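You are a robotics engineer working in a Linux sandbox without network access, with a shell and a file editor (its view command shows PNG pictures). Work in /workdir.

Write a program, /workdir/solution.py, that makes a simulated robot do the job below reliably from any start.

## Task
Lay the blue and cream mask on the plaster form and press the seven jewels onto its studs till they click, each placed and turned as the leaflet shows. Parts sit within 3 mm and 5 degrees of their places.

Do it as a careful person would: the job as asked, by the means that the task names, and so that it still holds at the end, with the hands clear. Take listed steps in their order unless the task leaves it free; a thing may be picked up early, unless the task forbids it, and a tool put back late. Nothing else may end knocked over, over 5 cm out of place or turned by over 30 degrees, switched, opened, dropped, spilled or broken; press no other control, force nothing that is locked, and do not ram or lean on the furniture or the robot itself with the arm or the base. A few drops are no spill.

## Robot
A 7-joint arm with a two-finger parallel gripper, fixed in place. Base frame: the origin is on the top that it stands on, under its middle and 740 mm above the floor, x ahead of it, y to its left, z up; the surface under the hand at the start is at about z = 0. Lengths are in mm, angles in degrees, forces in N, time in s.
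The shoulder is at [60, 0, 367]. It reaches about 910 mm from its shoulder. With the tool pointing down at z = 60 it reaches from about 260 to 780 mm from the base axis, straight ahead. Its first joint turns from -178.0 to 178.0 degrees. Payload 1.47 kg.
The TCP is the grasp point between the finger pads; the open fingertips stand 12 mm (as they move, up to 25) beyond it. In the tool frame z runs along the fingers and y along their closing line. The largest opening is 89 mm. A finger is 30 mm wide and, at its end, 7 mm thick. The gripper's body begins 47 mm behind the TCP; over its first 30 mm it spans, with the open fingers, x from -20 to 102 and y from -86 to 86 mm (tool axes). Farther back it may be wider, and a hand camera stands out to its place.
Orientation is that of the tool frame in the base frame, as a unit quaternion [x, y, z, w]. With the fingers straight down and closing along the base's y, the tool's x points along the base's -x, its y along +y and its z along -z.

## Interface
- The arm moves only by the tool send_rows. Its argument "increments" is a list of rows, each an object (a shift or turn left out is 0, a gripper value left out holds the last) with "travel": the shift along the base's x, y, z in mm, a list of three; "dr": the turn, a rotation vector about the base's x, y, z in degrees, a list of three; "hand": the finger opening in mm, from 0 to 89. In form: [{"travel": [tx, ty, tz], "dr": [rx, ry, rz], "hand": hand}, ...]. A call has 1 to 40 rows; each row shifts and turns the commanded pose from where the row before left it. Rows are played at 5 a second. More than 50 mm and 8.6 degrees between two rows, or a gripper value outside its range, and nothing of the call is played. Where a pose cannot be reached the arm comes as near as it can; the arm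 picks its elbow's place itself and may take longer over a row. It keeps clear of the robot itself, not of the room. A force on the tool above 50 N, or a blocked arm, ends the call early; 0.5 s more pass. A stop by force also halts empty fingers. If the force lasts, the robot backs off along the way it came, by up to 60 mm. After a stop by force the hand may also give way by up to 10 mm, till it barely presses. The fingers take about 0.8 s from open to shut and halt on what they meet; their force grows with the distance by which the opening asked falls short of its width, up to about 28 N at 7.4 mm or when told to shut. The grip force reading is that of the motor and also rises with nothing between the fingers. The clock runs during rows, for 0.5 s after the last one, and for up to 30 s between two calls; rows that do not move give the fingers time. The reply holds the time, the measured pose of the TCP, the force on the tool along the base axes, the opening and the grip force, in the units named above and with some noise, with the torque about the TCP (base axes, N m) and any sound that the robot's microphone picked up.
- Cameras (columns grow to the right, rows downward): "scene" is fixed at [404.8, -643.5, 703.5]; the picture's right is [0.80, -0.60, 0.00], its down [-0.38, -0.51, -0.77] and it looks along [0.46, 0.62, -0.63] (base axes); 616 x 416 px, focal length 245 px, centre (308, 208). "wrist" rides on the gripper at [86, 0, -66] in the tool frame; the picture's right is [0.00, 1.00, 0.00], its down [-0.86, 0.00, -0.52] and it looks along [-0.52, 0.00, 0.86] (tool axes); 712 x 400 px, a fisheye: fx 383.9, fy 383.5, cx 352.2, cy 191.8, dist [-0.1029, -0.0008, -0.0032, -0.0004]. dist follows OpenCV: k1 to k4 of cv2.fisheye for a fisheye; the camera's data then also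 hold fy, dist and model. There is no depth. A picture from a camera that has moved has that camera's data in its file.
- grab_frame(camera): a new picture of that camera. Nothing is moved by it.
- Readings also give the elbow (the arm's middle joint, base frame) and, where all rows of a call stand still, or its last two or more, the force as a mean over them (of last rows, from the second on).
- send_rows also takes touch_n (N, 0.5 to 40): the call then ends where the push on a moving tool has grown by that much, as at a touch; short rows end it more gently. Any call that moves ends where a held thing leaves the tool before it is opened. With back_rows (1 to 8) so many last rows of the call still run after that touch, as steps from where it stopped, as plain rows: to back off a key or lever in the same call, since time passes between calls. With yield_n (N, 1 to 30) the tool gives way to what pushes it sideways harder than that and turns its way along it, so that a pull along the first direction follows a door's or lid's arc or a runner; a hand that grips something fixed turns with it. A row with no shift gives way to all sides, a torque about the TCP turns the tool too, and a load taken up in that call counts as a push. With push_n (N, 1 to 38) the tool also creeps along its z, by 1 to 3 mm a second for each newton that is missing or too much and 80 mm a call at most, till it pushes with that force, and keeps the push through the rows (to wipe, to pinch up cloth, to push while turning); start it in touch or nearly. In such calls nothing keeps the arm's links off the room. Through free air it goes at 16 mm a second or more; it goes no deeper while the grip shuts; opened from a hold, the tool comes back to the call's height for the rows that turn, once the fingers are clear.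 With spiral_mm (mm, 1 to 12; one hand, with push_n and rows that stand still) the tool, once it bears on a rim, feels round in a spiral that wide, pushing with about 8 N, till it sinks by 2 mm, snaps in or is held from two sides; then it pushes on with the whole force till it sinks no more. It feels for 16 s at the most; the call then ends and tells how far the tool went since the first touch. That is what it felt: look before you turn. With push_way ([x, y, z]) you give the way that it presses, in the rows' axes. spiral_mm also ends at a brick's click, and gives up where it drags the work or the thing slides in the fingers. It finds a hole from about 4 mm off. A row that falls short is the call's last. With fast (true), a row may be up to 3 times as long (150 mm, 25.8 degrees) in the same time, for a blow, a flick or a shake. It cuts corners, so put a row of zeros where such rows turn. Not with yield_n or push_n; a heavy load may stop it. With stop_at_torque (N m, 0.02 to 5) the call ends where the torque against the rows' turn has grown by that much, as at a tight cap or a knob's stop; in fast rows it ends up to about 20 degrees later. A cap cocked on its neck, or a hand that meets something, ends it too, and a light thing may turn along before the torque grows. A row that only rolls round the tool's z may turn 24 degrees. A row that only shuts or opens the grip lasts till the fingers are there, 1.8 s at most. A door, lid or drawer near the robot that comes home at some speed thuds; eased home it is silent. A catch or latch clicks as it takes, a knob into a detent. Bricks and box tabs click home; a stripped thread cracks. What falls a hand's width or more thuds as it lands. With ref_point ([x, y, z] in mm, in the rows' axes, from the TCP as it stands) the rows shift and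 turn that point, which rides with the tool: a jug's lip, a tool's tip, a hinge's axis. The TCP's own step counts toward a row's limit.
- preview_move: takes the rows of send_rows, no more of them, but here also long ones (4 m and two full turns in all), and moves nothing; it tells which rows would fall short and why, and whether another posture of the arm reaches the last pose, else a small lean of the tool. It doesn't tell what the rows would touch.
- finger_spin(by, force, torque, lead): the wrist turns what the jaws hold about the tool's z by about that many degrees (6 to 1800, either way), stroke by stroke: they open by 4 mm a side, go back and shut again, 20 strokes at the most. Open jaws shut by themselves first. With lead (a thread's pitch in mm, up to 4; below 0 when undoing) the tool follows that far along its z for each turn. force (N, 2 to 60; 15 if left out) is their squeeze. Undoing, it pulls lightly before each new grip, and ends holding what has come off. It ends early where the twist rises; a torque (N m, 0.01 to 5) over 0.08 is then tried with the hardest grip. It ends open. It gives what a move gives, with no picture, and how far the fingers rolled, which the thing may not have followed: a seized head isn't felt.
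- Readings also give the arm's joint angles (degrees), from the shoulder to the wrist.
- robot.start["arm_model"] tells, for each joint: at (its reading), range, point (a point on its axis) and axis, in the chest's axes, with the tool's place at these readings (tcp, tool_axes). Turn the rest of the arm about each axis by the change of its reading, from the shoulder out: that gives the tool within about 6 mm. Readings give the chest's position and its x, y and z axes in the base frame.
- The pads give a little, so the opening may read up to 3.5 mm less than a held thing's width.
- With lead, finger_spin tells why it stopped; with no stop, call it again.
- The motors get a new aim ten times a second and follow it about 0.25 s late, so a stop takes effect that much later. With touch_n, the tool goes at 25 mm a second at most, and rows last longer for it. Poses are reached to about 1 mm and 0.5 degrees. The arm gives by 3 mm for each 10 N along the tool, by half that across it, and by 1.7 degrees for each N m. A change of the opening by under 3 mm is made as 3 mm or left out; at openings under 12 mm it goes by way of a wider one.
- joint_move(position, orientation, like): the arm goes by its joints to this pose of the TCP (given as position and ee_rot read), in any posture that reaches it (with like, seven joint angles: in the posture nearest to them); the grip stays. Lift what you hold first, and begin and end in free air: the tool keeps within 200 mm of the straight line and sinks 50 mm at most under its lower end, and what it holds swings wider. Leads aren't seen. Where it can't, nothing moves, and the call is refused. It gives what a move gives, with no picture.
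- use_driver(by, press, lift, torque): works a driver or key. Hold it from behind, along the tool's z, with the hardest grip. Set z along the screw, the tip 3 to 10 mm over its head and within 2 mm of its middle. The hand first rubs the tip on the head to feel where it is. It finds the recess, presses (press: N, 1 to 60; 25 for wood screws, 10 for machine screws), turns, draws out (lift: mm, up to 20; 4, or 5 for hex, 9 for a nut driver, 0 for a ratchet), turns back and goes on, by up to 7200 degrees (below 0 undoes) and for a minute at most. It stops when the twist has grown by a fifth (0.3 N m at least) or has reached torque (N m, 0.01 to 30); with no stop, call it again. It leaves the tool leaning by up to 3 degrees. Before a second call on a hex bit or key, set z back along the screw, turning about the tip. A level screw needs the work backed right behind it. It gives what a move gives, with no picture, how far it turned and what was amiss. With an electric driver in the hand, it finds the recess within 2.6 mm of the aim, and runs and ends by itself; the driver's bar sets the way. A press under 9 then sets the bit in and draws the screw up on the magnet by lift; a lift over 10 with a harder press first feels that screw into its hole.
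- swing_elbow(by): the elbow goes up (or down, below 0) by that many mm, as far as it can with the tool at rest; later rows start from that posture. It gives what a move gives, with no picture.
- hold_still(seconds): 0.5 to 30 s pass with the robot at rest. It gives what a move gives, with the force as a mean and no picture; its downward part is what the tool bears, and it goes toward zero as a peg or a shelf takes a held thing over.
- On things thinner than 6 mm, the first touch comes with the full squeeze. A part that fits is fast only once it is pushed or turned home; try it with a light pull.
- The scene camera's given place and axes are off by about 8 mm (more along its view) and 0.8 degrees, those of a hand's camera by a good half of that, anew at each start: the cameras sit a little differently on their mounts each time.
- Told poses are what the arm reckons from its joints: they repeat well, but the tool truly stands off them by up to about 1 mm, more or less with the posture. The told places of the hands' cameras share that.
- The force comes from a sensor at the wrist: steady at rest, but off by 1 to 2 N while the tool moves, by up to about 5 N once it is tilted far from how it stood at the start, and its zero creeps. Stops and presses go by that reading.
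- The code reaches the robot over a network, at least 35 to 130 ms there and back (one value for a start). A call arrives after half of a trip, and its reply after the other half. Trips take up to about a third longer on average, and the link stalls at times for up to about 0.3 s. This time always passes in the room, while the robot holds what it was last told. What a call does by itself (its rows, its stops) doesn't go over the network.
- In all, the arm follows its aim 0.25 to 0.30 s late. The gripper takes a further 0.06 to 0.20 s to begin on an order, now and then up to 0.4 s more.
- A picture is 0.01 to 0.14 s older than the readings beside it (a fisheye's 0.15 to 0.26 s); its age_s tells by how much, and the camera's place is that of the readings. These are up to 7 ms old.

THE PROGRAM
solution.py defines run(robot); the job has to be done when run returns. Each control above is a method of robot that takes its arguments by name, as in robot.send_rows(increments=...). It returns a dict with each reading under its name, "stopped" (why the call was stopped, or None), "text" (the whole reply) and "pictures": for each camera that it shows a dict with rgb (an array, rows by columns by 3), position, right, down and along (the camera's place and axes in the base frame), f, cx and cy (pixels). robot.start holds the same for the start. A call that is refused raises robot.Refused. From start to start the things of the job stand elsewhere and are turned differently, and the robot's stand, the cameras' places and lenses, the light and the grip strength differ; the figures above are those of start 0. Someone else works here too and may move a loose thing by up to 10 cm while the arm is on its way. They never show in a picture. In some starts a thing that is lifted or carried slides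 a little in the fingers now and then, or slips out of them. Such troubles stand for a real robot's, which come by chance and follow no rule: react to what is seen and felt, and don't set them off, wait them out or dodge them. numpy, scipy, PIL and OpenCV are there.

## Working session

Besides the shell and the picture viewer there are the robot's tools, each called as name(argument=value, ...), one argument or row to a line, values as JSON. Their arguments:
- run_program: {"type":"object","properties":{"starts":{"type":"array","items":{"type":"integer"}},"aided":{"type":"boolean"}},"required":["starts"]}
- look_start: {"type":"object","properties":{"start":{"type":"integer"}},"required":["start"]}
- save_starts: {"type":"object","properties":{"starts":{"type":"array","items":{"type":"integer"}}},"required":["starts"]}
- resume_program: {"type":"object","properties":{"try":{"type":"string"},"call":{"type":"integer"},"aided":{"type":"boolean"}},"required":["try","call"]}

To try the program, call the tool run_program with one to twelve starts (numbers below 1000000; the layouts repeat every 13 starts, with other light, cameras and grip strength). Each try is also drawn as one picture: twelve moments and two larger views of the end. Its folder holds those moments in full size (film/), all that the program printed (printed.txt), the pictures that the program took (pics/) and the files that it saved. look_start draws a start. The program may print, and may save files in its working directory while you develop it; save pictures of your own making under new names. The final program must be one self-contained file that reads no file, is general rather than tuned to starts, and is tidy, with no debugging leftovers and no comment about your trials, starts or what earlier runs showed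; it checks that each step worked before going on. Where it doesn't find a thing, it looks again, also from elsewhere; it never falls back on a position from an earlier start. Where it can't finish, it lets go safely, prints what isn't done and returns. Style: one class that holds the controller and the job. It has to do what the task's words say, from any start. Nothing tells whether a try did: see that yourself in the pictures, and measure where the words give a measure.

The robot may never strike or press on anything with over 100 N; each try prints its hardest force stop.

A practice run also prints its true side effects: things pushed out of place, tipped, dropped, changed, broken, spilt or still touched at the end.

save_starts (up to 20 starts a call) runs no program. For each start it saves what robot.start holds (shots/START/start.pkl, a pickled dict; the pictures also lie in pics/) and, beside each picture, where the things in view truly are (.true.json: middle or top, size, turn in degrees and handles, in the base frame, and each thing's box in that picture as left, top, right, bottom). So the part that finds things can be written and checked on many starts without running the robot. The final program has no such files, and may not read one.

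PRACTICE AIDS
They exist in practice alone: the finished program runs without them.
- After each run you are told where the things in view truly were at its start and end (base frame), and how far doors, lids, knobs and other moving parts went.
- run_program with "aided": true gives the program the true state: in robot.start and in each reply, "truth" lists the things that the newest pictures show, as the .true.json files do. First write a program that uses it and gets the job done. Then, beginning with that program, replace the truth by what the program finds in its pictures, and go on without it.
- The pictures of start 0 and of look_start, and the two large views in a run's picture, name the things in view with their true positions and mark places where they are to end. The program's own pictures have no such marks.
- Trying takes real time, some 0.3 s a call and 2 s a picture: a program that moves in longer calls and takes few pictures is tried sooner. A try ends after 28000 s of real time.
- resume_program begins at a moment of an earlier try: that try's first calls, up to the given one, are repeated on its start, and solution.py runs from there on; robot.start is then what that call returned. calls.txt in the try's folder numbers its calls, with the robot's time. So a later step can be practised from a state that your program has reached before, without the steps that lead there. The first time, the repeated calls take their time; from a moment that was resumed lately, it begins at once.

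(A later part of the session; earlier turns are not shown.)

```bash
cd /workdir && cat src/p3_camera.py src/p4_survey.py
```

```text
    # ------------------------------------------------------------------ the hand camera

    def snap(self):
        self.note(self.robot.hold_still(seconds=0.5))
        return self.view_of(self.robot.grab_frame(camera="wrist")["pictures"]["wrist"])

    def view_of(self, shot):
        """A picture with its camera, and the pixels that are neither lens rim nor hand."""
        axes = Rotation.from_matrix(np.transpose([shot["right"], shot["down"], shot["along"]])).as_matrix()
        view = SimpleNamespace(
            rgb=shot["rgb"].astype(np.float32), told=frame(axes, shot["position"]), dist=np.array(shot["dist"]),
            focus=np.array([shot["f"], shot["fy"]]), centre=np.array([shot["cx"], shot["cy"]]),
            tool=self.tool, colours={})
        view.light = (view.rgb / 255) ** 2.2
        rows, columns = np.indices(view.rgb.shape[:2])
        view.seen = (np.hypot(columns - view.centre[0], rows - view.centre[1]) < 0.86 * shot["f"]).astype(np.float32)
        view.seen[[0, -1]] = 0
        points = hand_shape(self.opening)[0]
        for side in (1, -1):
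            finger = points[(side * points[:, 1] > 0) & (points[:, 2] > -45)]
            hull = cv2.convexHull(self.project(view, place(self.tool, finger)).astype(np.int32))
            cv2.fillConvexPoly(view.seen, hull, 0)
            cv2.polylines(view.seen, [hull], True, 0, 8 if self.calibrated else 50)
        return view

    def colour(self, view, name):
        """How much each pixel has that colour, from 0 to 1."""
        if name not in view.colours:
            level = cv2.GaussianBlur(view.rgb, (0, 0), 0.6) * np.float32(100 * np.exp(BOARD_TINT) / self.white)
            log = np.log(level + 6)
            spot = np.clip((log[..., [0, 2]] - log[..., 1:2] + 2) * 50, 0, 200)
            lit = np.clip((level.max(-1) - 14) / 12, 0, 1)
            view.colours[name] = cv2.remap(self.chart[name], np.ascontiguousarray(spot), None, cv2.INTER_LINEAR) * lit
        return view.colours[name]

    def eye(self, view):
        return (view.told @ self.mount)[:3, 3]

    def project(self, view, points, mount=None):
        local = place(inverse(view.told @ (self.mount if mount is None else mount)), points)
        aside = np.hypot(local[..., 0], local[..., 1]) + 1e-9
        angle = np.minimum(np.arctan2(aside, local[..., 2]), 1.4)
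        bent = angle * np.polyval([*view.dist[::-1], 1], angle ** 2)
        return view.centre + view.focus * local[..., :2] * (bent / aside)[..., None]

    def visible(self, view, points):
        """Which points are in the picture, hidden neither by the hand nor by the robot's stand."""
        clear, sight = sample(view.seen, self.project(view, points)) > 0.99, self.eye(view) - points
        for level in np.linspace(STAND_PLATE[0][2], STAND_PLATE[1][2], 3):
            crossing = points + sight * np.clip((level - points[..., 2:]) / sight[..., 2:], 0, 1)
            clear &= box_distance(crossing, *STAND_PLATE) > 6
        return clear

    def from_above(self, views, images, points):
        """What the images show at the points, the nearest and steepest views first; 0 where unseen."""
        total, weights = 0, 0.002
        for view, image in zip(views, images):
            sight = self.eye(view) - points
            weight = self.visible(view, points) * (300 * sight[..., 2] / (sight ** 2).sum(-1)) ** 3
            total, weights = total + sample(image, self.project(view, points)) * weight, weights + weight
        return np.float32(total / weights)

    def layer(self, views, name, points):
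        """1 where the points have that colour, -1 where they have another, 0 where unseen."""
        return self.from_above(views, [2 * self.colour(view, name) - 1 for view in views], points)

    def trace(self, view, image, points, onward, contrast, reach):
        """The nearest strong edges across the model's: their pixels, normals and strength."""
        pixels = self.project(view, points)
        along = unit(self.project(view, points + 0.1 * unit(onward)) - pixels)
        normal, blur = along[:, ::-1] * [1, -1], max(0.7, reach / 8)
        steps = np.arange(-reach - 3, reach + 3.1, 0.5)
        line = pixels[:, None] + steps[:, None] * normal[:, None]
        profile = np.atleast_3d(np.mean([sample(image, line + side * along[:, None]) for side in (-1, 0, 1)], 0))
        slope = 5 * blur * ndimage.gaussian_filter1d(profile, 2 * blur, axis=1, order=1, mode="nearest")
        rise = np.linalg.norm(slope, axis=-1) if contrast is None else np.einsum("nsc,nc->ns", slope, contrast)
        rise = rise / np.sqrt(profile.mean((1, 2))[:, None] + 0.02)
        best = np.argmax((rise * np.exp(-0.5 * (steps / reach) ** 2))[:, 3:-3], 1) + 3
        best += np.argmax(np.take_along_axis(rise, best[:, None] + np.arange(-2, 3), 1), 1) - 2
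        before, peak, after = np.take_along_axis(rise, best[:, None] + np.arange(-1, 2), 1).T
        offset = steps[best] + 0.25 * np.clip((after - before) / (2 * peak - before - after + 1e-9), -2, 2)
        return pixels + offset[:, None] * normal, normal, peak * (peak >= np.maximum(before, after))

    def fit(self, views, pose, edges, reaches, firm=LOOSE, colour=None, calibrate=False):
        """Fit a model's edges to the pictures. Gives the pose and the share of edges that agree."""
        step = np.zeros(12 if calibrate else 6)
        held, mount = np.r_[firm, MOUNT_FIRM][:len(step)], self.mount

        def state(step):
            return nudged(pose, step[:6]), nudged(mount, step[6:]) if calibrate else mount

        def misses(step):
            moved, camera = state(step)
            return np.concatenate([((self.project(view, place(moved, local), camera) - pixels) * normal).sum(1)
                                   for view, local, pixels, normal in marks])

        def softened(step, scale):
            miss = misses(step)
            return np.r_[np.sign(miss) * scale * np.sqrt(np.log1p((miss / scale) ** 2)), step * held]

        for reach in reaches:
            moved, marks, expected = state(step)[0], [], 0
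            for view in views:
                local, onward, contrast = edges(place(inverse(moved), self.eye(view)))
                points, image = place(moved, local), view.light
                if colour:
                    image, contrast = self.colour(view, colour), -np.ones((len(local), 1))
                pixels, normal, strength = self.trace(view, image, points, onward @ moved[:3, :3].T, contrast, reach)
                shown = self.visible(view, points)
                keep = shown & (strength > (0.3 if colour else 0.05))
                marks.append((view, local[keep], pixels[keep], normal[keep]))
                expected += shown.sum()
            step = least_squares(softened, step, args=(max(0.5, reach / 4),), max_nfev=12).x
            self.mount = state(step)[1]
        return state(step)[0], np.sum(np.abs(misses(step)) < 1) / max(expected, 40)

    def viewpoints(self, target, distance, width):
        """Workable tool poses that show the target from that far, and how much of it each shows."""
        side, slant = lattice(np.arange(-150, 151, 30), (-35, -18, 0, 18, 35)).T
        rotation = hand_turn(azimuth(target - SHOULDER) + side, slant - 31.15)
        poses = frame(rotation, target - rotation @ (LENS + distance * SIGHT))
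        poses = poses[self.workable(poses, self.opening, 14) & (self.room_with_load(poses) >= 14)]
        ends = target + width * np.array([0 * X, X, -X, Y, -Y])[:, None]
        sight = place(poses, LENS)[:, None, None] - ends
        lines = ends + unit(sight) * np.linspace(50, distance, 10)[:, None]
        return poses, (self.distance(lines).min(-1) > 0).mean(-1)

    def look(self, target, distance, width=10, others=()):
        """A picture of the target: from above, or from as unlike the other views as may be."""
        for farther in (1, 1.3, 1.7):
            poses, shown = self.viewpoints(target, distance * farther, width)
            if not np.any(shown > 0.5):
                continue
            sights = poses[:, :3, :3] @ SIGHT
            swing = np.linalg.norm(turn_vector(poses[:, :3, :3] @ self.tool[:3, :3].T), axis=1)
            merit = -np.degrees(np.arccos(np.clip(-sights[:, 2], -1, 1)))
            if others:
                merit = np.min([60 * np.linalg.norm(sights - other.told[:3, 2], axis=1)
                                + 12 * np.linalg.norm(poses[:, :3, 1] - other.told[:3, 0], axis=1)
                                for other in others], 0)
            for pose in poses[np.argsort(0.12 * swing - merit - 200 * shown)][:4]:
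                if self.travel(pose, exact=False):
                    return self.snap()
        return None

    def views_of(self, target, distance, width, count, views=()):
        views = list(views)
        for _ in range(count - len(views)):
            view = self.look(target, distance, width, views)
            views += [view] if view is not None else []
        return views

    # ------------------------------------------------------------------ finding the big things

    def overlook(self, target):
        """A picture of a spot from higher than anything on the table, and from near the robot."""
        outward = (target - SHOULDER) * [1, 1, 0]
        span = np.linalg.norm(outward)
        back = span - np.clip(span, 330, 450)
        rotation = hand_turn(azimuth(outward), -31.15 - np.degrees(np.arctan2(back, OVERLOOK)))
        eye = SHOULDER + unit(outward) * (span - back) + OVERLOOK * Z
        self.travel(frame(rotation, eye - rotation @ LENS), exact=False)
        return self.snap()

    def place_board(self, views):
        """Fit the board, the least red of all large surfaces; false if none is in the pictures."""
        logs = [np.log(cv2.blur(view.rgb, (5, 5)) + 4) for view in views]
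        lit = [(view.seen > 0) & (log[..., 1] > np.median(log[..., 1]) - 0.7) for view, log in zip(views, logs)]
        tints = [log[..., [0, 2]] - log[..., 1:2] for log in logs]
        pool = np.vstack([tint[where] for tint, where in zip(tints, lit)])
        own = np.median(pool[pool[:, 0] < np.percentile(pool[:, 0], 5)], 0)
        images = [np.clip((0.1 - np.linalg.norm(tint - own, axis=-1)) / 0.03, -1, 1) * where
                  for tint, where in zip(tints, lit)]
        floor = floor_grid(frame(origin=SHOULDER), (1100, 1100), 8)
        layers = [self.from_above(views, images, floor + BOARD_TOP * Z)]

        def stencil(x, y):
            outside = np.maximum(np.abs(x) - BOARD_HALF[0], np.abs(y) - BOARD_HALF[1])
            return [np.clip(-outside / 4, -1, 1) * (outside < 50)]

        pose, score = best_spot(layers, floor, stencil, 490, np.arange(0, 180, 3))
        if score < 15000:
            return False
        pose, _ = best_spot(layers, floor, stencil, 490, azimuth(pose[:3, 0]) + np.arange(-2, 2.1, 0.5))
        self.board = pose @ frame(turn(Z, 180 * (pose[:3, 1] @ pose[:3, 3] < 0)))
        inside = place(self.board, lattice(np.arange(-380, 381, 10), np.arange(-110, 111, 10), (BOARD_TOP,)))
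        colours = []
        for view, image in zip(views, images):
            pixels = self.project(view, inside)
            colours.append(sample(view.rgb, pixels)[sample(image, pixels) > 0.5])
        self.white = np.median(np.vstack(colours), 0)
        return True

    def find_board(self):
        """Find the board and take pictures that cover it."""
        views, facing = [self.view_of(self.robot.start["pictures"]["wrist"])], azimuth(self.tool[:3, 3] - SHOULDER)
        for swing in (0, 60, -60, 120, -120, 180):
            if self.place_board(views):
                break
            views.append(self.overlook(SHOULDER + turn(Z, facing + swing) @ (500 * X)))
        for _ in range(3):
            if self.board is None:
                raise Unfinished("the board was not found")
            before = self.board
            self.overview = self.cover_board()
            self.place_board(views + self.overview)
            if gap_between(before, self.board)[0] < 120:
                break
        self.board = levelled(self.fit(self.overview, self.board, board_edges, (12, 6, 3), 10 * LEVEL, "board")[0], 0)

    def cover_board(self):
        spots = place(self.board, np.outer((-290, 0, 290), X))
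        if np.linalg.norm(spots[0] - self.tool[:3, 3]) > np.linalg.norm(spots[-1] - self.tool[:3, 3]):
            spots = spots[::-1]
        return [self.overlook(spot) for spot in spots]

    def place_leaflet(self, views):
        """Find the lower edge of the leaflet that stands behind the board."""
        floor = floor_grid(self.board @ frame(origin=(0, 205, 0)), (600, 72), 3)
        layer = (self.layer(views, "pale", floor) - self.layer(views, "wood", floor)) / 2

        def stencil(x, y):
            return [np.where((np.abs(x) < LEAFLET_HALF) & (y > 0), 1, -1) * (np.abs(y) < 24) * (np.abs(x) < 250)]

        pose, score = best_spot([layer], floor, stencil, 255, azimuth(self.board[:3, 0]) + np.arange(-12, 12.1, 1))
        self.leaflet = SimpleNamespace(pose=pose, half=LEAFLET_HALF + 5)
        if score < 9000:
            self.leaflet = SimpleNamespace(pose=self.board @ frame(origin=(0, 155, 0)), half=400)

    def work_floor(self, height, cell, centre=None, half=(540, 300)):
        """A level grid over the work, and which of its points are not on the leaflet."""
        floor = floor_grid(self.board if centre is None else centre, half, cell) + height * Z
        x, y, _ = np.moveaxis(place(inverse(self.leaflet.pose), floor), -1, 0)
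        return floor, (y < -0.4 * height) | (np.abs(x) > self.leaflet.half + 10 + y)

    def spot_form(self, views):
        floor, free = self.work_floor(BOARD_TOP + 25, 4)

        def stencil(x, y):
            outside = np.maximum(np.abs(x) - FORM_HALF[0], np.abs(y) - FORM_HALF[1])
            return [np.where(outside < 0, 1, -1) * (outside < 20)]

        layer = np.where(free, self.layer(views, "pale", floor), -1)
        pose, score = best_spot([layer], floor, stencil, 140, np.arange(0, 180, 4))
        return shifted(pose, -25 * Z) if score > 14000 else None

    def brow_side(self, views, pose):
        """The form's pose turned so that its eyes, which sit below its middle, show their walls."""
        angles = np.radians(np.arange(0, 360, 10))
        ring = np.c_[19 * np.cos(angles), 8 * np.sin(angles) * np.abs(np.sin(angles)) ** 0.6]
        x, y = (FORM_EYE + ring @ turn(Z, EYE_SLANT)[:2, :2].T).T
        ring = np.c_[x, y, FORM_TOP + arch(x) + 4]
        both, shade = [pose, pose @ frame(turn(Z, 180))], np.zeros(2)
        for view in views:
            rough = ndimage.gaussian_gradient_magnitude(np.log(view.rgb.mean(-1) + 5), 1.8)
            shade += [sample(rough, self.project(view, place(way, np.vstack([ring, ring * [-1, 1, 1]])))).mean() for way in both]
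        return both[np.argmax(shade)]

    def measure_form(self, views, pose):
        """Fit the form; the first time, the camera's seat on the hand is fitted with it."""
        mount, first = self.mount, not self.calibrated
        pose, _ = self.fit(views[:1], pose, form_edges, (30, 15), LEVEL, "pale")
        pose, _ = self.fit(views, pose, form_edges, (30, 14, 6), LOOSE, "pale", first)
        pose, agreement = self.fit(views, pose, form_edges, (4, 2, 2), LOOSE, None, first)
        if agreement < 0.55:
            self.mount = mount
            return False
        self.form, self.calibrated = self.brow_side(views, pose), True
        return True

    def spot_mask(self, views, height, centre=None, half=(540, 300)):
        """Roughly where the mask lies with its ends at that height."""
        floor, free = self.work_floor(height + 27, 3, centre, half)
        layers = [(self.layer(views, name, floor) + np.abs(self.layer(views, name, floor))) / 2 * free for name in ("blue", "pale")]

        def stencil(x, y):
            brow, band, chin = (np.interp(np.abs(x), *line[:2]) for line in MASK_LINES[:3])
            blue, cream = (y < brow) & (y > band), (y < band) & (y > chin)
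            near = (np.abs(x) < 105) & (np.abs(y) < 55)
            return [np.where(blue & (np.abs(x) < 92), 1, -0.5 * near), 0.2 * (cream - 1.0 * blue) * (np.abs(x) < 92)]

        pose, score = best_spot(layers, floor, stencil, 120, np.arange(0, 360, 5))
        return shifted(pose, -27 * Z) if score > 1200 else None

    def measure_mask(self, views, pose, firm=LOOSE, squeeze=1.0):
        """The mask's pose fitted to the pictures from a guess within a few mm, or None."""
        def edges(eye):
            points, onward, contrast = mask_edges(eye)
            return points + (squeeze - 1) * (points[:, 1:2] - CHEEK[1]) * Y, onward, contrast

        fits = []
        for reaches in ((5,), (20, 12, 8, 5)):
            start = self.fit(views, pose, edges, reaches, np.maximum(firm, 2 * LEVEL))[0]
            fits.append(self.fit(views, start, edges, (3, 2), firm))
        pose, agreement = max(fits, key=lambda fit: fit[1])
        self.agreement = agreement
        return pose if agreement > 0.45 else None

    def survey(self):
        """Find the board and the leaflet, and roughly everything that lies there."""
        self.grip(WIDE_OPEN)
        self.find_board()
        self.place_leaflet(self.overview)
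        self.form, self.mask = self.spot_form(self.overview), self.spot_mask(self.overview, BOARD_TOP)
        self.loose = self.spot_jewels(self.overview)
        self.find_form()

    def look_round(self, attempt):
        """New pictures of the whole board, from other places at each attempt."""
        if attempt == 0:
            self.overview = self.cover_board()
        else:
            spots = lattice((-1, 1), np.linspace(-1, 1, 3 + attempt), (0,))
            spots = np.c_[spots[:, 1] * spots[:, 0] * 360, spots[:, 0] * (50 + 40 * attempt), spots[:, 2]]
            views = [self.look(spot, 330, 0) for spot in place(self.board, spots)]
            self.overview = [view for view in views if view is not None] or self.overview
        return self.overview

    def find_form(self):
        for attempt in range(4):
            if self.form is not None:
                views = self.views_of(place(self.form, 30 * Z), 230, 60, 4)
                if len(views) > 1 and self.measure_form(views, self.form):
                    return
            self.form = self.spot_form(self.look_round(attempt))
        raise Unfinished("the plaster form was not found")

    def find_mask(self, count=3):
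        """Measure the mask from close by; look for it anew if it is not where it was."""
        for attempt in range(4):
            if self.mask is not None:
                views = self.views_of(place(self.mask, 25 * Z), 200, 60, count)
                pose = self.measure_mask(views, self.mask) if views else None
                for height in (BOARD_TOP, BOARD_TOP + MASK_SEAT[2]) if views and pose is None else ():
                    rough = self.spot_mask(views, height, self.mask, (170, 170))
                    if pose is None and rough is not None:
                        pose = self.measure_mask(views, rough)
                if pose is not None:
                    self.mask = pose
                    return views
            self.mask = self.spot_mask(self.look_round(attempt), BOARD_TOP)
        raise Unfinished("the mask was not found")
```

```bash
cd /workdir && cat src/p5_jewels.py src/p6_mask.py
```

```text
    # ------------------------------------------------------------------ finding the jewels

    def evidence(self, view, kind):
        """For and against each pixel being that jewel's cup, and being its stone."""
        if (kind, "evidence") not in view.colours:
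            stone, gold = self.colour(view, kind), self.colour(view, "gold")
            cup = gold if kind == "orange" else gold + 0.3 * self.colour(view, "orange")
            other = sum(self.colour(view, name) for name in TINTS if name not in (kind, "gold", "orange", "pale"))
            other[ndimage.binary_fill_holes(stone > 0.5) & (stone < 0.5)] = 0
            alike = 0.6 if kind == "orange" else 0.0
            view.colours[kind, "evidence"] = np.dstack(
                [cup + alike * stone - other, stone + alike * cup - other]) * view.seen[..., None]
        return view.colours[kind, "evidence"]

    def likeness(self, views, kind, poses, skin):
        """The area, in square mm a view, that speaks for the jewel at each pose; and all its area."""
        middles, areas, stone = skin
        points, areas, total, whole = place(poses, middles), areas @ np.swapaxes(poses[:, :3, :3], 1, 2), 0, 0
        for view in views:
            sight = self.eye(view) - points
            span = np.linalg.norm(sight, axis=-1)
            facing = np.maximum((areas * sight).sum(-1), 0) * span.mean() ** 2 / span ** 3
            votes = sample(self.evidence(view, kind), self.project(view, points))
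            total, whole = total + (facing * np.where(stone, votes[..., 1], votes[..., 0])).sum(1), whole + facing.sum(1)
        return total / len(views), whole / len(views)

    def fit_jewel(self, views, kind, pose, firm=LOOSE, level=None, spacing=0.8):
        """The jewel's best pose near a guess, the area that speaks for it and that area's share."""
        skin, corners = jewel_skin(kind, spacing), jewel_corners(kind)
        scale = 1 / np.hypot(np.repeat([1, 1 / 6], 3), firm)
        probes = 0.3 * spacing * np.vstack([np.eye(6), -np.eye(6)])

        def cost(step):
            steps = (step + probes) * scale
            poses = nudged(pose, steps, JEWEL_MIDDLE)
            costs = 30 * np.sum((steps * firm) ** 2, 1) - self.likeness(views, kind, poses, skin)[0]
            if level is not None:
                costs += 4 * (place(poses, corners)[..., 2].min(1) - level) ** 2
            return costs.mean(), (costs[:6] - costs[6:]) / (0.6 * spacing)

        found = minimize(cost, np.zeros(6), jac=True, method="L-BFGS-B", options={"maxfun": 30, "maxls": 5, "ftol": 1e-5})
        pose = nudged(pose, found.x * scale, JEWEL_MIDDLE)
        area, whole = self.likeness(views, kind, pose[None], skin)
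        return SimpleNamespace(kind=kind, pose=pose, level=level, score=-found.fun, share=area[0] / whole[0], doubt=1.0)

    def jewel_tint(self, view):
        """How much each pixel has a jewel's colour, with the glints on the stones filled in."""
        tint = sum(self.colour(view, name) for name in ("gold", *SAME_AFTER))
        return np.maximum(tint, ndimage.binary_fill_holes(tint > 0.5) * self.colour(view, "pale"))

    def spot_jewels(self, views, centre=None, half=(540, 270)):
        """Small patches of jewel colour on and round the board, the nearest to it first."""
        floor, free = self.work_floor(13, 2, centre, half)
        clear = [SimpleNamespace(**{**vars(view), "seen": view.seen.copy()}) for view in views]
        for view in clear:
            for pose, top, reach in ((self.mask, MASK_TOP + 6, (97, 50)), (self.form, FORM_TOP, FORM_HALF)):
                if pose is not None:
                    block = lattice(np.linspace(-1, 1, 9) * reach[0], (-reach[1], reach[1]), (0, 1))
                    block[:, 2] *= top + arch(block[:, 0])
                    hull = cv2.convexHull(self.project(view, place(pose, block)).astype(np.int32))
                    cv2.fillConvexPoly(view.seen, hull, 0)
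        tint = self.from_above(clear, [self.jewel_tint(view) for view in views], floor) * free
        stones = {kind: cv2.blur(self.from_above(clear, [self.colour(view, kind) for view in views], floor), (7, 7))
                  for kind in SAME_AFTER}
        near, round_it = cv2.GaussianBlur(tint, (0, 0), 2.2), cv2.GaussianBlur(tint, (0, 0), 10)
        peaks = (near == cv2.dilate(near, np.ones((15, 15)))) & (near > 0.3) & (near > 2.2 * round_it)
        spots = []
        for peak in zip(*np.nonzero(peaks)):
            kind = max(stones, key=lambda name: stones[name][peak])
            spots.append(SimpleNamespace(kind=kind if stones[kind][peak] > 0.25 else None, doubt=ROUGH,
                                         pose=frame(origin=floor[peak] - 4 * Z)))
        return sorted(spots, key=lambda spot: self.off_board(spot.pose[:3, 3]))

    def off_board(self, points):
        """How far points lie outside the board's edge."""
        return np.max(np.abs(place(inverse(self.board), points)[..., :2]) - BOARD_HALF, -1)

    def jewel_near(self, views, spot, reach):
        """The middle of the jewel that the views show nearest to a spot."""
        steps = np.arange(-reach, reach + 1, 1.5)
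        points = lattice(steps, steps, np.arange(4, 19, 2)) + spot * [1, 1, 0]
        votes = np.exp(-0.5 * np.sum((points - spot)[:, :2] ** 2, 1) / reach ** 2)
        for view in views:
            blur = 6 * view.focus[0] / np.linalg.norm(self.eye(view) - spot)
            votes *= sample(cv2.GaussianBlur(self.jewel_tint(view), (0, 0), blur), self.project(view, points)) + 0.02
        return points[np.argmax(votes)]

    def identify(self, views, middle):
        """The jewel round a point: of which kind it is and how it rests on the board or the table."""
        guesses, sight = [], np.mean([unit(self.eye(view) - middle) for view in views], 0)
        outside = self.off_board(middle)
        levels = [0.0] * int(outside > -10) + [BOARD_TOP] * int(outside < 8)
        for kind, period in SAME_AFTER.items():
            lean, tilt, spin = lattice(np.arange(0, 360, 30), (0, 35, 90, 130, 180), np.arange(0, period or 1, 30)).T
            keep = (tilt % 180 > 0) | (lean == 0)
            rotations, tilt = (turn(Z, lean) @ turn(X, tilt) @ turn(Z, spin))[keep], tilt[keep]
            poses = frame(rotations, middle - rotations @ JEWEL_MIDDLE)
            lowest = place(poses, jewel_corners(kind))[..., 2].min(1)
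            for level in levels:
                resting = shifted(poses, np.outer(level - lowest, sight / sight[2]))
                areas = self.likeness(views, kind, resting, jewel_skin(kind, 2.5))[0]
                for angle in np.unique(tilt):
                    best = np.argmax(np.where(tilt == angle, areas, -np.inf))
                    guesses.append((areas[best], kind, resting[best], level))
        fits = [self.fit_jewel(views, kind, pose, LOOSE, level, 1.8)
                for _, kind, pose, level in sorted(guesses, key=lambda guess: -guess[0])[:8]]
        best = max(fits, key=lambda fit: fit.score)
        return self.fit_jewel(views, best.kind, best.pose, LOOSE, best.level)

    def study(self, spot):
        """Replace a roughly known jewel by a measured one, or drop it if none is there."""
        middle, jewel = place(spot.pose, JEWEL_MIDDLE), None
        views = self.views_of(middle, 165, 10, 1)
        self.forget(spot)
        near = [other for other in self.unknown_spots(views, spot.pose, (70, 70))] if views else []
        if near:
            spot = min(near, key=lambda other: np.linalg.norm(other.pose[:3, 3] - middle))
            middle = place(spot.pose, JEWEL_MIDDLE)
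            self.loose.append(spot)
            views = self.views_of(middle, 165, 10, 3, views)
            self.forget(spot)
            if abs(self.off_board(middle)) < 25:
                self.board = levelled(self.fit(views, self.board, board_edges, (10, 5, 3), 30 * LEVEL, "board")[0], 0)
            jewel = self.identify(views, self.jewel_near(views, middle, 12))
        if jewel is not None and jewel.share > 0.4:
            if tilt_of(jewel.pose) < UPRIGHT:
                jewel.pose = self.fit_jewel(views, jewel.kind, levelled(jewel.pose, jewel.level), 10 * LEVEL).pose
            self.loose.append(jewel)

    def forget(self, jewel):
        self.loose = [other for other in self.loose if other is not jewel]

    def unknown_spots(self, views, centre=None, half=(540, 270)):
        """Spotted jewels that are not among the known ones."""
        return [spot for spot in self.spot_jewels(views, centre, half)
                if all(np.linalg.norm((spot.pose - other.pose)[:2, 3]) > 16 for other in self.loose)]

    def study_all(self):
        while any(jewel.doubt == ROUGH for jewel in self.loose):
            self.study(min((jewel for jewel in self.loose if jewel.doubt == ROUGH),
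                           key=lambda jewel: np.linalg.norm(jewel.pose[:3, 3] - self.tool[:3, 3])))

    def find_jewel(self, kind):
        """A measured loose jewel of that kind; failing that, one whose stone is hidden."""
        for attempt in range(4):
            self.study_all()
            found = ([jewel for jewel in self.loose if jewel.kind == kind]
                     or [jewel for jewel in self.loose if tilt_of(jewel.pose) > 110])
            if found:
                return min(found, key=lambda jewel: tilt_of(jewel.pose))
            if attempt < 3:
                self.loose += self.unknown_spots(self.look_round(attempt))
        raise Unfinished(f"no {kind} jewel was found")

    # ------------------------------------------------------------------ taking and leaving

    def back_off(self, way=HOVER):
        """Draw the hand back along its fingers."""
        self.glide(self.tool @ frame(origin=-way * Z), 10.0)

    def hover(self, grasp, opening):
        """Stand off a grasp with the fingers at that opening; false if that place was not reached."""
        if opening < self.opening - 2:
            self.grip(opening)
        if not self.travel(grasp @ frame(origin=-HOVER * Z), exact=False):
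            return False
        if opening > self.opening + 2:
            self.grip(opening)
        return True

    def holds(self, width):
        return max(width - 3.6, self.asked + 1) < self.opening < width + 3.5

    def take(self, grasp, width, ask=0.0):
        """Go in to a grasp and shut; true if a thing of that width is held."""
        wide = self.opening
        self.glide(grasp @ frame(origin=-22 * Z), 10.0)
        if self.glide(grasp, 4.0, touch_n=7):
            self.settle_at(grasp)
            self.grip(ask)
            if self.holds(width):
                return True
            self.grip(wide)
        self.back_off()
        return False

    def release(self, opening):
        self.grip(opening)
        self.load = None
        self.back_off()

    # ------------------------------------------------------------------ the mask

    def mask_seat(self):
        return self.form @ frame(origin=MASK_SEAT)

    def mask_lies_home(self):
        return np.linalg.norm(place(self.mask, BOSSES) - place(self.mask_seat(), BOSSES), axis=1).max() < 3.2

    def mask_grasps(self):
        """Grasps in the mask's frame, the best first: across a cheek, or else by the middle stud."""
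        side, heading, pitch = lattice((-1, 1), (0, 180), (0, -10, 10, -20, 20, -30, 30)).T
        dip = np.degrees(np.arcsin(CHEEK[0] / ARCH_RADIUS)) * side * np.cos(np.radians(heading)) + pitch
        contacts = np.c_[side * CHEEK[0], 0 * side + CHEEK[1], 0 * side + MASK_TOP + arch(CHEEK[0])]
        poses = pinch_poses(hand_turn(heading, dip), contacts, 0 * side + CHEEK_WIDTH, 0 * side, 7.0)
        grasps = [SimpleNamespace(pose=pose, wide=WIDE_OPEN, width=CHEEK_WIDTH, ask=CHEEK_WIDTH - 4, cost=abs(angle))
                  for pose, angle in zip(poses, pitch)]
        for heading in range(0, 360, 30):
            pose = frame(hand_turn(heading), BOSSES[0] + (1.5 + fingertip(2 * STUD_RADIUS)) * Z)
            grasps.append(SimpleNamespace(pose=pose, wide=16.0, width=2 * STUD_RADIUS + 1, ask=0.0, cost=25))
        return sorted(grasps, key=lambda grasp: grasp.cost)

    def plan_mask(self, skip):
        """A grasp that works where the mask lies and over the form, and the height to let go at."""
        plans, heights = [], np.arange(1.0, 15.0)
        for grasp in self.mask_grasps():
            openings = (grasp.wide, grasp.width)
            if self.room_to_reach((self.mask @ grasp.pose)[None], openings, 2, ["mask"])[0] > 0:
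                ends = self.mask_seat() @ frame(origin=heights[:, None] * Z) @ grasp.pose
                free = self.room_to_reach(ends, openings, 1.5, ["mask"]) > 0
                if free.any():
                    plans.append((grasp, heights[np.argmax(free)]))
            if len(plans) > skip:
                break
        if not plans:
            raise Unfinished("the mask cannot be reached")
        return plans[-1]

    def carry_mask(self, grasp, height):
        """Take the mask and let it go that high over its seat."""
        if not self.hover(self.mask @ grasp.pose, grasp.wide):
            return
        seen = self.measure_mask([self.snap()], self.mask, 20 * LEVEL)
        if seen is None or gap_between(seen, self.mask)[0] > 6 or not self.take(seen @ grasp.pose, grasp.width, grasp.ask):
            return
        held, lay = inverse(grasp.pose), self.tool
        self.mask, self.load = None, place(held, mask_corners())
        self.glide(shifted(self.tool, 25 * Z), 6.0)
        over = self.mask_seat() @ frame(origin=26 * Z)
        if self.holds(grasp.width) and self.travel(over @ grasp.pose) and self.holds(grasp.width):
            squeeze = min(self.opening / CHEEK_FREE, 1) if grasp.ask else 1
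            seen = self.measure_mask([self.snap()], self.tool @ held, np.full(6, 0.5), squeeze)
            held = held if seen is None else inverse(self.tool) @ seen
            self.glide(over @ inverse(held), 5.0)
            self.settle_at(over @ inverse(held))
            self.glide(self.mask_seat() @ frame(origin=height * Z) @ inverse(held), 3.0, touch_n=5)
        elif self.holds(grasp.width) and self.travel(shifted(lay, 25 * Z)):
            self.glide(lay, 4.0, touch_n=5)
        self.mask = self.tool @ held
        self.release(grasp.wide)
        if gap_between(self.mask, self.mask_seat())[0] < 20:
            self.mask = self.mask_seat()

    def lay_mask(self):
        for attempt in range(7):
            views = self.find_mask()
            pose, agreement = self.fit(views, self.form, form_edges, (8, 4, 2, 2), 3 * LEVEL)
            if gap_between(self.mask, self.mask_seat())[0] < 25 and agreement > 0.5:
                self.form = pose
            if self.mask_lies_home():
                return
            self.carry_mask(*self.plan_mask(attempt // 2))
        raise Unfinished("the mask does not lie home on the form")
```

```bash
cd /workdir && cat src/p7_set.py dev/full.py dev/mk.sh dev/off.py dev/tools.py; ls dev runs
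```

```text
    # ------------------------------------------------------------------ standing a jewel up

    def take_jewel(self, jewel, grasp, width):
        """Take a jewel by a grasp in its own frame; its pose in the tool's frame, or None."""
        if self.hover(jewel.pose @ grasp, width + JEWEL_PLAY):
            firm = np.array([0.01, 0.01, 10, 10, 10, 0.1] if tilt_of(jewel.pose) < UPRIGHT else [0.01, 0.01, 10, 0.2, 0.2, 0.2])
            seen = self.fit_jewel([self.snap()], jewel.kind, jewel.pose, firm)
            if (seen.share > 0.15 and gap_between(seen.pose, jewel.pose)[0] < 4
                    and self.take(seen.pose @ grasp, width)):
                self.forget(jewel)
                held = inverse(self.tool) @ seen.pose
                held[1, 3] = inverse(grasp)[1, 3]
                self.load = place(held, jewel_corners(jewel.kind)[::3])
                return held
        jewel.doubt = ROUGH
        return None

    def lose_sight_of(self, kind, pose):
        """Note a jewel that was let go about there, to be looked for."""
        self.load = None
        self.loose.append(SimpleNamespace(kind=kind, pose=frame(origin=[*pose[:2, 3], BOARD_TOP]), doubt=ROUGH))

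    def plan_righting(self, jewel, skip):
        """The grasp, and its width, from which a swing of the hand best stands the jewel up."""
        headings, widths, middles, skews = pinches(jewel.kind)
        way, pitch, aside, depth = lattice(np.flatnonzero(skews < 16), np.arange(-170, 180, 10),
                                           (-14, -11, -6, 0, 6, 11, 14), (-1, 0.5, 2, 4, 6.5, 9)).T
        way, swing = way.astype(int), np.clip(pitch, *SWING)
        grasps = pinch_poses(hand_turn(headings[way], pitch), np.c_[middles[way], 0 * pitch + CUP_MIDDLE],
                             widths[way], aside, depth)
        wall = np.linspace(-0.9, 0.9, 5)[:, None, None] * CUP_MIDDLE * grasps[:, 2, :3]
        cover = np.minimum(depth - wall[..., 2], 15 - np.abs(aside + wall[..., 0])).max(0)
        fall = depth * np.cos(np.radians(swing)) + (15 - aside * np.sign(swing)) * np.abs(np.sin(np.radians(swing)))
        poses, left = jewel.pose @ grasps, np.abs(pitch - swing)
        cost = (np.maximum(left - 15, 0) / 8 + left / 30 + fall / 10 + (180 - tilt_of(poses)) / 40 + skews[way] / 6
                + widths[way] / 10 + np.maximum(6 - cover, 0) / 1.5 + np.abs(poses[:, 2, 1]) * 3 + np.abs(aside) / 30)
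        corners = place(poses, lattice((-15, 15), (-12, 12), (fingertip(18),)))
        order = np.argsort(cost)
        order = order[((poses[:, 2, 2] < -0.45) & (corners[..., 2].min(1) > jewel.level + 1) & (cover > 2))[order]]
        found = []
        for batch in np.array_split(order, len(order) // 150 + 1):
            for width in np.unique(np.round(widths[way[batch]] / 3) * 3):
                some = batch[np.round(widths[way[batch]] / 3) * 3 == width]
                found += list(some[self.room_to_reach(poses[some], (width + JEWEL_PLAY, width), 1.2, [jewel]) > 0])
            if len(found) > skip:
                break
        if not found:
            raise Unfinished(f"a {jewel.kind} jewel cannot be reached")
        best = sorted(found, key=lambda index: cost[index])[min(skip, len(found) - 1)]
        return grasps[best], widths[way[best]]

    def free_spots(self):
        """Places on the board with room for the hand and in easy reach, the best first."""
        spots = place(self.board, lattice(np.arange(-360, 361, 20), np.arange(-90, 91, 20), (BOARD_TOP,)))
        ring = spots[:, None, None] + np.arange(10, 91, 10)[:, None, None] * (turn(Z, np.arange(0, 360, 15)) @ X) + 8 * Z
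        blocked = (self.distance(ring) < 4) | (self.distance(ring + 70 * Z) < 4)
        room = 10 * np.cumprod(~blocked.any(-1), 1).sum(1)
        span = np.linalg.norm((spots - SHOULDER)[:, :2], axis=1)
        merit = room - 0.3 * np.maximum(np.abs(span - 480) - 80, 0) - 0.04 * np.linalg.norm(spots - self.tool[:3, 3], axis=1)
        return spots[np.argsort(-merit)][:40:3]

    def put_down(self, kind, held):
        """Let the held jewel go just over a free place of the board, as upright as the hand can hold it."""
        width, spots = self.opening, self.free_spots()
        upright = np.degrees(np.arctan2(held[0, 2], -held[2, 2]))
        rank, side, short = lattice(np.arange(len(spots)), np.arange(-150, 151, 30), (0, 7, 15, 30)).T
        spots, dip = spots[rank.astype(int)], np.clip(upright, *SWING)
        poses = frame(hand_turn(azimuth(spots - SHOULDER) + side, dip - short * np.sign(dip)))
        lowest = np.minimum(place(poses, hand_shape(width)[0])[..., 2].min(1) - 2,
                            place(poses @ held, jewel_corners(kind))[..., 2].min(1) - 0.5)
        poses = shifted(poses, spots - place(poses @ held, JEWEL_MIDDLE) * [1, 1, 0] - lowest[:, None] * Z)
        room = self.room_to_reach(poses, (width + JEWEL_PLAY, width), 1.0)
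        cost = np.where(room > 0, short + rank + np.abs(side) / 30, np.inf)
        for pose in poses[np.argsort(cost)][:min(3, np.sum(room > 0))]:
            if not self.holds(width):
                break
            if self.travel(shifted(pose, 25 * Z), exact=False) and self.holds(width):
                self.glide(pose, 4.0, touch_n=6)
                break
        self.lose_sight_of(kind, self.tool @ held)
        self.release(width + JEWEL_PLAY)

    def stand_up(self, jewel, skip):
        """Take a jewel that is tipped or hard to reach and put it down in the open."""
        held = self.take_jewel(jewel, *self.plan_righting(jewel, skip))
        if held is not None:
            self.glide(shifted(self.tool, 25 * Z), 6.0)
            self.put_down(jewel.kind, held)

    # ------------------------------------------------------------------ setting a jewel

    def plan_setting(self, jewel, boss):
        """A grasp from above that suits both the jewel's place and its stud's, or None."""
        headings, widths, middles, skews = pinches(jewel.kind)
        square = np.flatnonzero((skews < 2) & (widths < widths.min() + 0.5) & (headings % 15 == 0))
        way, aside, height = lattice(square, (0, -3, 3, -6, 6, -9, 9), (2.5, 3.3, 4.2)).T
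        way, width = way.astype(int), widths[square].mean()
        grasps = pinch_poses(hand_turn(headings[way]), np.c_[middles[way], height], widths[way], aside, 0.0)
        taking = self.room_to_reach(jewel.pose @ grasps, (width + JEWEL_PLAY, width), 1.5, [jewel])
        setting = self.room_to_reach(self.mask @ frame(origin=BOSSES[boss]) @ grasps, (width + STUD_PLAY, width), -1.5)
        spin = wrapped(headings[way][None, :] - headings[way][:, None])
        alike = ((spin % (SAME_AFTER[jewel.kind] or 15) == 0) & (aside[:, None] == aside) & (height[:, None] == height))
        inward = [np.abs(wrapped(azimuth(poses[:, :3, 0]) - azimuth(poses[:, :3, 3] - SHOULDER))) / 300
                  for poses in (jewel.pose @ grasps, self.mask @ grasps)]
        merit = ((np.minimum(taking - height, 0) - inward[0])[:, None]
                 + 2 * np.minimum(setting, 2) - inward[1] - np.abs(aside) / 4 - 0.7 * height)
        first, last = np.unravel_index(np.argmax(np.where(alike, merit, -np.inf)), merit.shape)
        if not alike[first, last] or not np.isfinite(merit[first, last]):
            return None
        return SimpleNamespace(grasp=grasps[first], width=width, spin=frame(turn(Z, -spin[first, last])))

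    def slide(self, first, second, kind, held):
        """How far, in mm across the line of sight, the held jewel has moved between two pictures."""
        inside = np.zeros(first.seen.shape, np.float32)
        corners = self.project(first, place(first.tool @ held, jewel_corners(kind)))
        cv2.fillConvexPoly(inside, cv2.convexHull(corners.astype(np.int32)), 1)
        pixels = np.argwhere(cv2.erode(inside, np.ones((5, 5))) * first.seen > 0)[:, ::-1]
        shifts = lattice(np.arange(-8, 9), np.arange(-20, 21))
        before, after = (self.colour(view, kind) - self.colour(view, "gold") for view in (first, second))
        unlike = ((sample(after, pixels + shifts[:, None]) - sample(before, pixels)) ** 2).mean(1)
        span = np.linalg.norm(place(held, JEWEL_MIDDLE) - LENS)
        self.match = shifts[np.argmin(unlike)], unlike.min(), unlike[len(shifts) // 2]
        return np.linalg.norm(shifts[np.argmin(unlike)]) * span / first.focus[0]

    def follow_mask(self, pose):
        """Note a new measure of the mask that lies on the form."""
        self.form = pose @ inverse(self.mask) @ self.form
        for jewel in self.set:
            jewel.pose = pose @ inverse(self.mask) @ jewel.pose
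        self.mask = pose

    def press(self):
        """Press along the fingers, giving way sideways, till the click comes; then ease off."""
        self.clicked, steps = False, []
        for force in PRESSES:
            self.play([{}] * 8, push_n=force, yield_n=1)
            if self.clicked:
                break
            steps.append(force)
        for force in (*steps[::-1], 3):
            self.play([{}] * 5, push_n=force, yield_n=1)
        return self.clicked

    def mount_jewel(self, jewel, boss, plan):
        """Take an upright jewel and press it onto its stud; true if it clicked."""
        kind, held = jewel.kind, self.take_jewel(jewel, plan.grasp, plan.width)
        if held is None:
            return False
        width, first, held = self.opening, self.snap(), held @ plan.spin
        self.glide(shifted(self.tool, 25 * Z), 6.0)
        over = frame(origin=BOSSES[boss] + 14 * Z)
        if self.holds(width) and self.travel(self.mask @ over @ inverse(held)) and self.holds(width):
            view = self.snap()
            mask = self.measure_mask([view], self.mask, 20 * LEVEL)
            if mask is not None and self.slide(first, view, kind, held) < 1.2:
                self.follow_mask(mask)
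                if self.push_home(self.mask @ frame(origin=BOSSES[boss]) @ inverse(held)):
                    self.set.append(SimpleNamespace(kind=kind, pose=self.tool @ held, doubt=0.5))
                    self.release(width + STUD_PLAY)
                    return True
        if self.holds(width):
            self.back_off(25)
            self.put_down(kind, held)
        else:
            self.lose_sight_of(kind, self.tool @ held)
        return False

    def push_home(self, home):
        """Feel the socket onto the stud and press; home is the tool's pose once the jewel sits."""
        start = home @ frame(origin=-(STUD_HEIGHT + 2.5) * Z)
        self.glide(start, 3.0)
        self.settle_at(start)
        self.glide(home @ frame(origin=2 * Z), 1.0, touch_n=5)
        return self.press()

    def set_jewel(self, kind, boss):
        for attempt in range(12):
            jewel = self.find_jewel(kind)
            plan = self.plan_setting(jewel, boss) if jewel.kind == kind and tilt_of(jewel.pose) < UPRIGHT else None
            if plan is None:
                self.stand_up(jewel, 3 * (attempt // 3))
            elif self.mount_jewel(jewel, boss, plan):
                before = self.mask
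                self.find_mask(2)
                pose, self.mask = self.mask, before
                self.follow_mask(pose)
                return
        raise Unfinished(f"a {kind} jewel would not go onto its stud")

    # ------------------------------------------------------------------ the job

    def work(self):
        self.survey()
        self.study_all()
        self.lay_mask()
        for kind, boss in LEAFLET:
            self.set_jewel(kind, boss)


def _trace(name, fmt):
    base = getattr(MaskJeweller, name)
    def wrap(s, *a, **k):
        s.tag = name if name in ('study', 'find_mask', 'find_form', 'carry_mask', 'mount_jewel', 'stand_up', 'look_round') else s.tag
        out = base(s, *a, **k)
        try:
            text = fmt(s, out, *a, **k)
            if text is not None: print('[%d|%d] %s' % (s.calls, len(s.log), name), text)
        except Exception as e: print(name, 'fmt failed', repr(e))
        return out
    setattr(Dev, name, wrap)

def _p(T): return '%s yaw %.1f tilt %.1f' % (T[:3, 3].round(1), azimuth(T[:3, 0]), tilt_of(T)) if T is not None else None
def _rel(a, b):
    d = inverse(a) @ b
    return '%s %s' % (d[:3, 3].round(1), turn_vector(d[:3, :3]).round(1))
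_trace('find_form', lambda s, o: _p(s.form))
_trace('find_mask', lambda s, o, *a: _p(s.mask) + ' rel seat ' + _rel(s.mask_seat(), s.mask))
_trace('identify', lambda s, o, v, m: '%s %s share %.2f views %d' % (o.kind, _p(o.pose), o.share, len(v)))
_trace('look_round', lambda s, o, a: (a, len(o)))
_trace('plan_mask', lambda s, o, k: (o[0].cost, o[0].width, o[1]))
_trace('take', lambda s, o, g, w, *a: '%s want %.1f got %.1f' % (o, w, s.opening))
_trace('take_jewel', lambda s, o, j, g, w: None if o is not None else 'FAILED')
_trace('travel', lambda s, o, g, **k: None if o else 'FAILED %s %s' % (_p(g), s.reply['stopped']))
_trace('play', lambda s, o, r, **k: None if o or 'touch_n' in k and len(r) > 7 else 'stopped: %s' % s.reply['stopped'])
_trace('measure_mask', lambda s, o, v, p, *a: 'NONE' if o is None else ('moved ' + _rel(p, o) + ' %.2f' % s.agreement if len(v) == 1 else None))
_trace('plan_righting', lambda s, o, j, k: '%s tilt %.0f hand %.0f pitch %.0f' % (j.kind, tilt_of(j.pose), 180 - tilt_of(j.pose @ o[0]), 180 - tilt_of(o[0])))
_trace('put_down', lambda s, o, k, h: _p(s.loose[-1].pose))
def _held(view_index, s, kind):
    l = s.log[view_index]
    T = [t for t in l['truth'] if kind in t['name'] and np.linalg.norm(t['centre'] - l['tool'][:3, 3]) < 90]
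    T = sorted(T, key=lambda t: np.linalg.norm(t['centre'] - l['tool'][:3, 3]))[:1]
    return ['%s y%.0f t%d' % (place(inverse(l['tool']), t['centre']).round(1), wrapped(t['yaw'] - azimuth(l['tool'][:3, 0])), t['tilt']) for t in T]
_trace('slide', lambda s, o, a, b, k, h: '%.1f %s %.2f %.2f' % (o, *s.match) + ' %s %s' % (_held(-2, s, k), _held(-1, s, k)))
_trace('straighten', lambda s, o: '')
_trace('elbow_astray', lambda s, o: '%.0f %s' % (o, s.joints.round()) if o > 100 else None)

def _press(s):
    say = lambda: '%s F%s' % ((inverse(s.home) @ s.tool)[:3, 3].round(1), np.round(s.reply['contact_force']))
    a = say(); out = MaskJeweller.press(s)
    print('[%d] press' % s.calls, out, a, '->', say(), turn_vector((inverse(s.home) @ s.tool)[:3, :3]).round(1), 'click at', s.click_force)
    return out
Dev.press = _press
def _home(s, home):
    s.home = home
    return MaskJeweller.push_home(s, home)
Dev.push_home = _home
Dev.debug = lambda s, *a: None

class Counted:
    def __init__(c, robot, s): c.robot, c.s = robot, s
    def __getattr__(c, name):
        f = getattr(c.robot, name)
        if name in ('start', 'Refused'): return f
        def call(**k):
            c.s.calls += 1
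            r = f(**k)
            if r.get('heard'):
                c.s.click_force = k.get('push_n')
                if r['heard'] != 'snap': print('[%d] HEARD' % c.s.calls, r['heard'])
            return r
        return call


def run(robot):
    s = Dev(robot); s.calls = 0; s.click_force = None; s.robot = Counted(robot, s)
    try:
        s.work()
        print('DONE')
    except Unfinished as e:
        print('UNFINISHED', e)
    finally:
        s.save()
#!/bin/bash
# usage: mk.sh script [layout]
cd /workdir
cat src/p*.py dev/tools.py > solution.py
if [ -n "$2" ]; then python3 -c "
import json
print('\nTRUTH =',json.load(open('dev/truth.json'))['$2'])" >> solution.py; fi
cat dev/$1.py >> solution.py
python3 -c "import ast;ast.parse(open('solution.py').read())"
"""offline: load the program's parts with a fake robot"""
import pickle, glob, json, numpy as np, cv2
np.set_printoptions(suppress=True, linewidth=190, precision=2)
src = ''.join(open(f).read() for f in sorted(glob.glob('/workdir/src/p*.py'))) + open('/workdir/dev/tools.py').read()
open('/tmp/prog.py', 'w').write(src)
import sys; sys.path.insert(0, '/tmp')
from prog import *
from dev.u import grid, up, load
TR = json.load(open('/workdir/dev/truth.json'))
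def fake(n=0):
    return Dev(SimpleNamespace(start=pickle.load(open(f'/workdir/shots/{n}/start.pkl', 'rb'))))
RUNS = ['016_start13', '016_start1', '015_start2', '016_start16', '016_start17', '016_start18', '016_start6', '016_start7', '015_start8', '016_start22', '016_start23', '015_start24', '016_start12']
def data(run, mount=True):
    """(controller, list of views with .name/.truth); board, white and the cached mount are set"""
    import os
    n = int(run.split('start')[1]); s = fake(n % 13); s.log = None; L = load(run); V = []
    f = f'/workdir/dev/cache/{run}.pkl'; C = pickle.load(open(f, 'rb')) if os.path.exists(f) else {}
    if mount and 'mount' in C: s.mount, s.calibrated = C['mount'], True
    for l in L:
        s.tool, s.opening = l['tool'], l['opening']; v = s.view_of(l['pic']); v.name = l['name']; v.truth = l['truth']; V.append(v)
    s.overview = [v for v in V if v.name == 'over'][-3:]
    if 'white' in C:
        s.white, s.board = C['white'], C['board']
        if mount:
            for k in ('form', 'mask', 'leaflet'): setattr(s, k, C.get(k))
    else:
        s.place_board(s.overview); cache(run, white=s.white, board=s.board)
    s.T = TR[str(n % 13)]
    return s, V
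def cache(run, **k):
    import os
    os.makedirs('/workdir/dev/cache', exist_ok=True); f = f'/workdir/dev/cache/{run}.pkl'
    C = pickle.load(open(f, 'rb')) if os.path.exists(f) else {}; C.update(k); pickle.dump(C, open(f, 'wb'))
def tpose(t): return frame(turn(Z, t['yaw']), [*t['centre'][:2], t['foot_top_z'][0]])
def show(ims, n, name='a'): cv2.imwrite(f'/workdir/pics/{name}.png', grid([np.clip(i, 0, 255).astype(np.uint8)[..., ::-1] for i in ims], n))
PAL = dict(board=(60, 90, 90), pale=(230, 230, 230), wood=(150, 120, 110), blue=(0, 60, 255), gold=(255, 255, 0), orange=(255, 120, 0), red=(255, 0, 0), green=(0, 200, 0), purple=(170, 0, 255))
def paint(s, v): return sum(s.colour(v, k)[..., None] * np.float32(c) for k, c in PAL.items())
def overlay(s, v, k, p, h=40, f=3, img=None):
    u = s.project(v, place(p, JEWEL_MIDDLE)); u = np.round(u)
    im = up(cv2.getRectSubPix(np.float32(v.rgb if img is None else img), (2 * h + 1, 2 * h + 1), tuple(map(float, u))), f).clip(0, 255).astype(np.uint8).copy()
    e = outline(k); eye = place(inverse(p), s.eye(v))
    def px(P): return np.round(((s.project(v, place(p, P)) - u + h + .5) * f - .5) * 16).astype(np.int32)
    C = jewel_corners(k)
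    cv2.polylines(im, [cv2.convexHull(px(C))], True, (255, 255, 255), 1, cv2.LINE_AA, 4)
    cv2.polylines(im, [cv2.convexHull(px(C[C[:, 2] >= STONE_RINGS[0][1]]))], True, (0, 255, 255), 1, cv2.LINE_AA, 4)
    return im
def replay(run, upto=8):
    """controller calibrated from a full run's first pictures; all views"""
    n = int(run.split('start')[1]); s = fake(n % 13); s.log = None; L = load(run); V = []
    for l in L:
        s.tool, s.opening = l['tool'], l['opening']
        if 'state' in l:
            s.mount, s.calibrated, s.white = l['state']['mount'], l['state']['calibrated'], l['state']['white']
        v = SimpleNamespace(l=l); V.append(v)
    def get(i):
        l = L[i]; s.tool, s.opening = l['tool'], l['opening']
        for k, x in l.get('state', {}).items(): setattr(s, k, x)
        v = s.view_of(l['pic']); v.truth = l['truth']; v.name = l['name']; return v
    return s, get, L
def dots(s, v, P, f=2, col=(255, 0, 0), im=None):
    im = up(v.rgb, f).clip(0, 255).astype(np.uint8).copy() if im is None else im
    for u in s.project(v, P): cv2.circle(im, tuple(np.round(((u + .5) * f - .5) * 16).astype(int)), 20, col, -1, cv2.LINE_AA, 4)
    return im


import pickle, json, time, copy
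np.set_printoptions(suppress=True, linewidth=170, precision=2)


class Dev(MaskJeweller):
    def __init__(s, robot):
        s.log = []; s.known = {}; s.tag = ''; s.things = []
        super().__init__(robot)

    def note(s, reply):
        if reply.get('truth'): s.learn(reply['truth'])
        return super().note(reply)

    def learn(s, truth):
        things = truth['things'] if isinstance(truth, dict) else truth
        s.things = things

    def shot(s, name):
        s.note(s.robot.hold_still(seconds=0.5))
        o = s.robot.grab_frame(camera='wrist')
        if o.get('truth'): s.learn(o['truth'])
        s.log.append(dict(name=name, pic=o['pictures']['wrist'], truth=o.get('truth'), tool=s.tool, opening=s.opening))

    def view_of(s, shot):
        if s.log is not None:
            s.log.append(dict(name=s.tag, pic=shot, tool=s.tool, opening=s.opening, truth=s.things, t=s.reply['time'], joints=s.joints, state=copy.deepcopy({k: getattr(s, k) for k in ('mount', 'calibrated', 'white', 'board', 'form', 'mask', 'leaflet', 'loose', 'set')})))
        return super().view_of(shot)

    def find(s, word):
        return [t for t in s.things if word in t['name']]

    def say(s, tag):
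        r = s.reply
        print(tag, 't', r['time'], 'pos', r['position'], 'F', r['contact_force'], 'T', r['ft_torque'], 'w', r['gripper_width'], r['gripper_force'],
              'stop', r['stopped'], {k: v for k, v in r.items() if 'sound' in k or 'hear' in k})

    def view(s, target, heading, dip, dist):
        R = hand_turn(heading, dip)
        return frame(R, np.asarray(target, float) - R @ (LENS + SIGHT * dist))

    def save(s):
        pickle.dump(s.log, open('log.pkl', 'wb'))

    def load_truth(s, T):
        for t in T:
            if 'board' in t['name']: s.board = frame(turn(Z, t['yaw']), [*t['centre'][:2], 0])
            if 'leaflet' in t['name']: s.leaflet = SimpleNamespace(pose=frame(turn(Z, t['yaw']), [*t['centre'][:2], 0]) @ frame(origin=[0, -96, 0]), half=210)
            if 'form' in t['name']: s.form = frame(turn(Z, t['yaw']), [*t['centre'][:2], 9.3])
            if 'mask' in t['name']: s.mask = frame(turn(Z, t['yaw']), [*t['centre'][:2], 9.3])
            if t['name'].endswith('jewel'):
                k = t['name'].split()[0]; p = frame(turn(Z, t['yaw']), [*t['centre'][:2], t['foot_top_z'][0] + .3])
                if k == 'red': p = p @ frame(np.eye(3), [0, -4.5, 0])
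                s.loose.append(SimpleNamespace(kind=k, pose=p, doubt=1, tilt=t['tilt']))
dev:
base.py
c1.py
cache
e1.py
e2.py
e3.py
e4.py
f1.py
f11.npy
full.py
j1.py
j2.py
j3.npy
j3.py
j4.py
kin.py
m1.py
m11.npy
m2.py
m3.npy
mask11.npy
mask11b.npy
mk.sh
off.py
p1.py
py
tools.py
truth.json
u.py
v.py
x1.py
x2.py
x3.py
x4.py
x5.py

runs:
003_start6
004_start6
005_start11
006_start0
006_start10
006_start3
006_start8
007_start4
008_start11
009_start11
010_start11
011_start11
012_start11
013_start12
014_start5
015_start2
015_start24
015_start8
016_start1
016_start12
016_start13
016_start16
016_start17
016_start18
016_start22
016_start23
016_start6
016_start7
017_start3
018_start3
```

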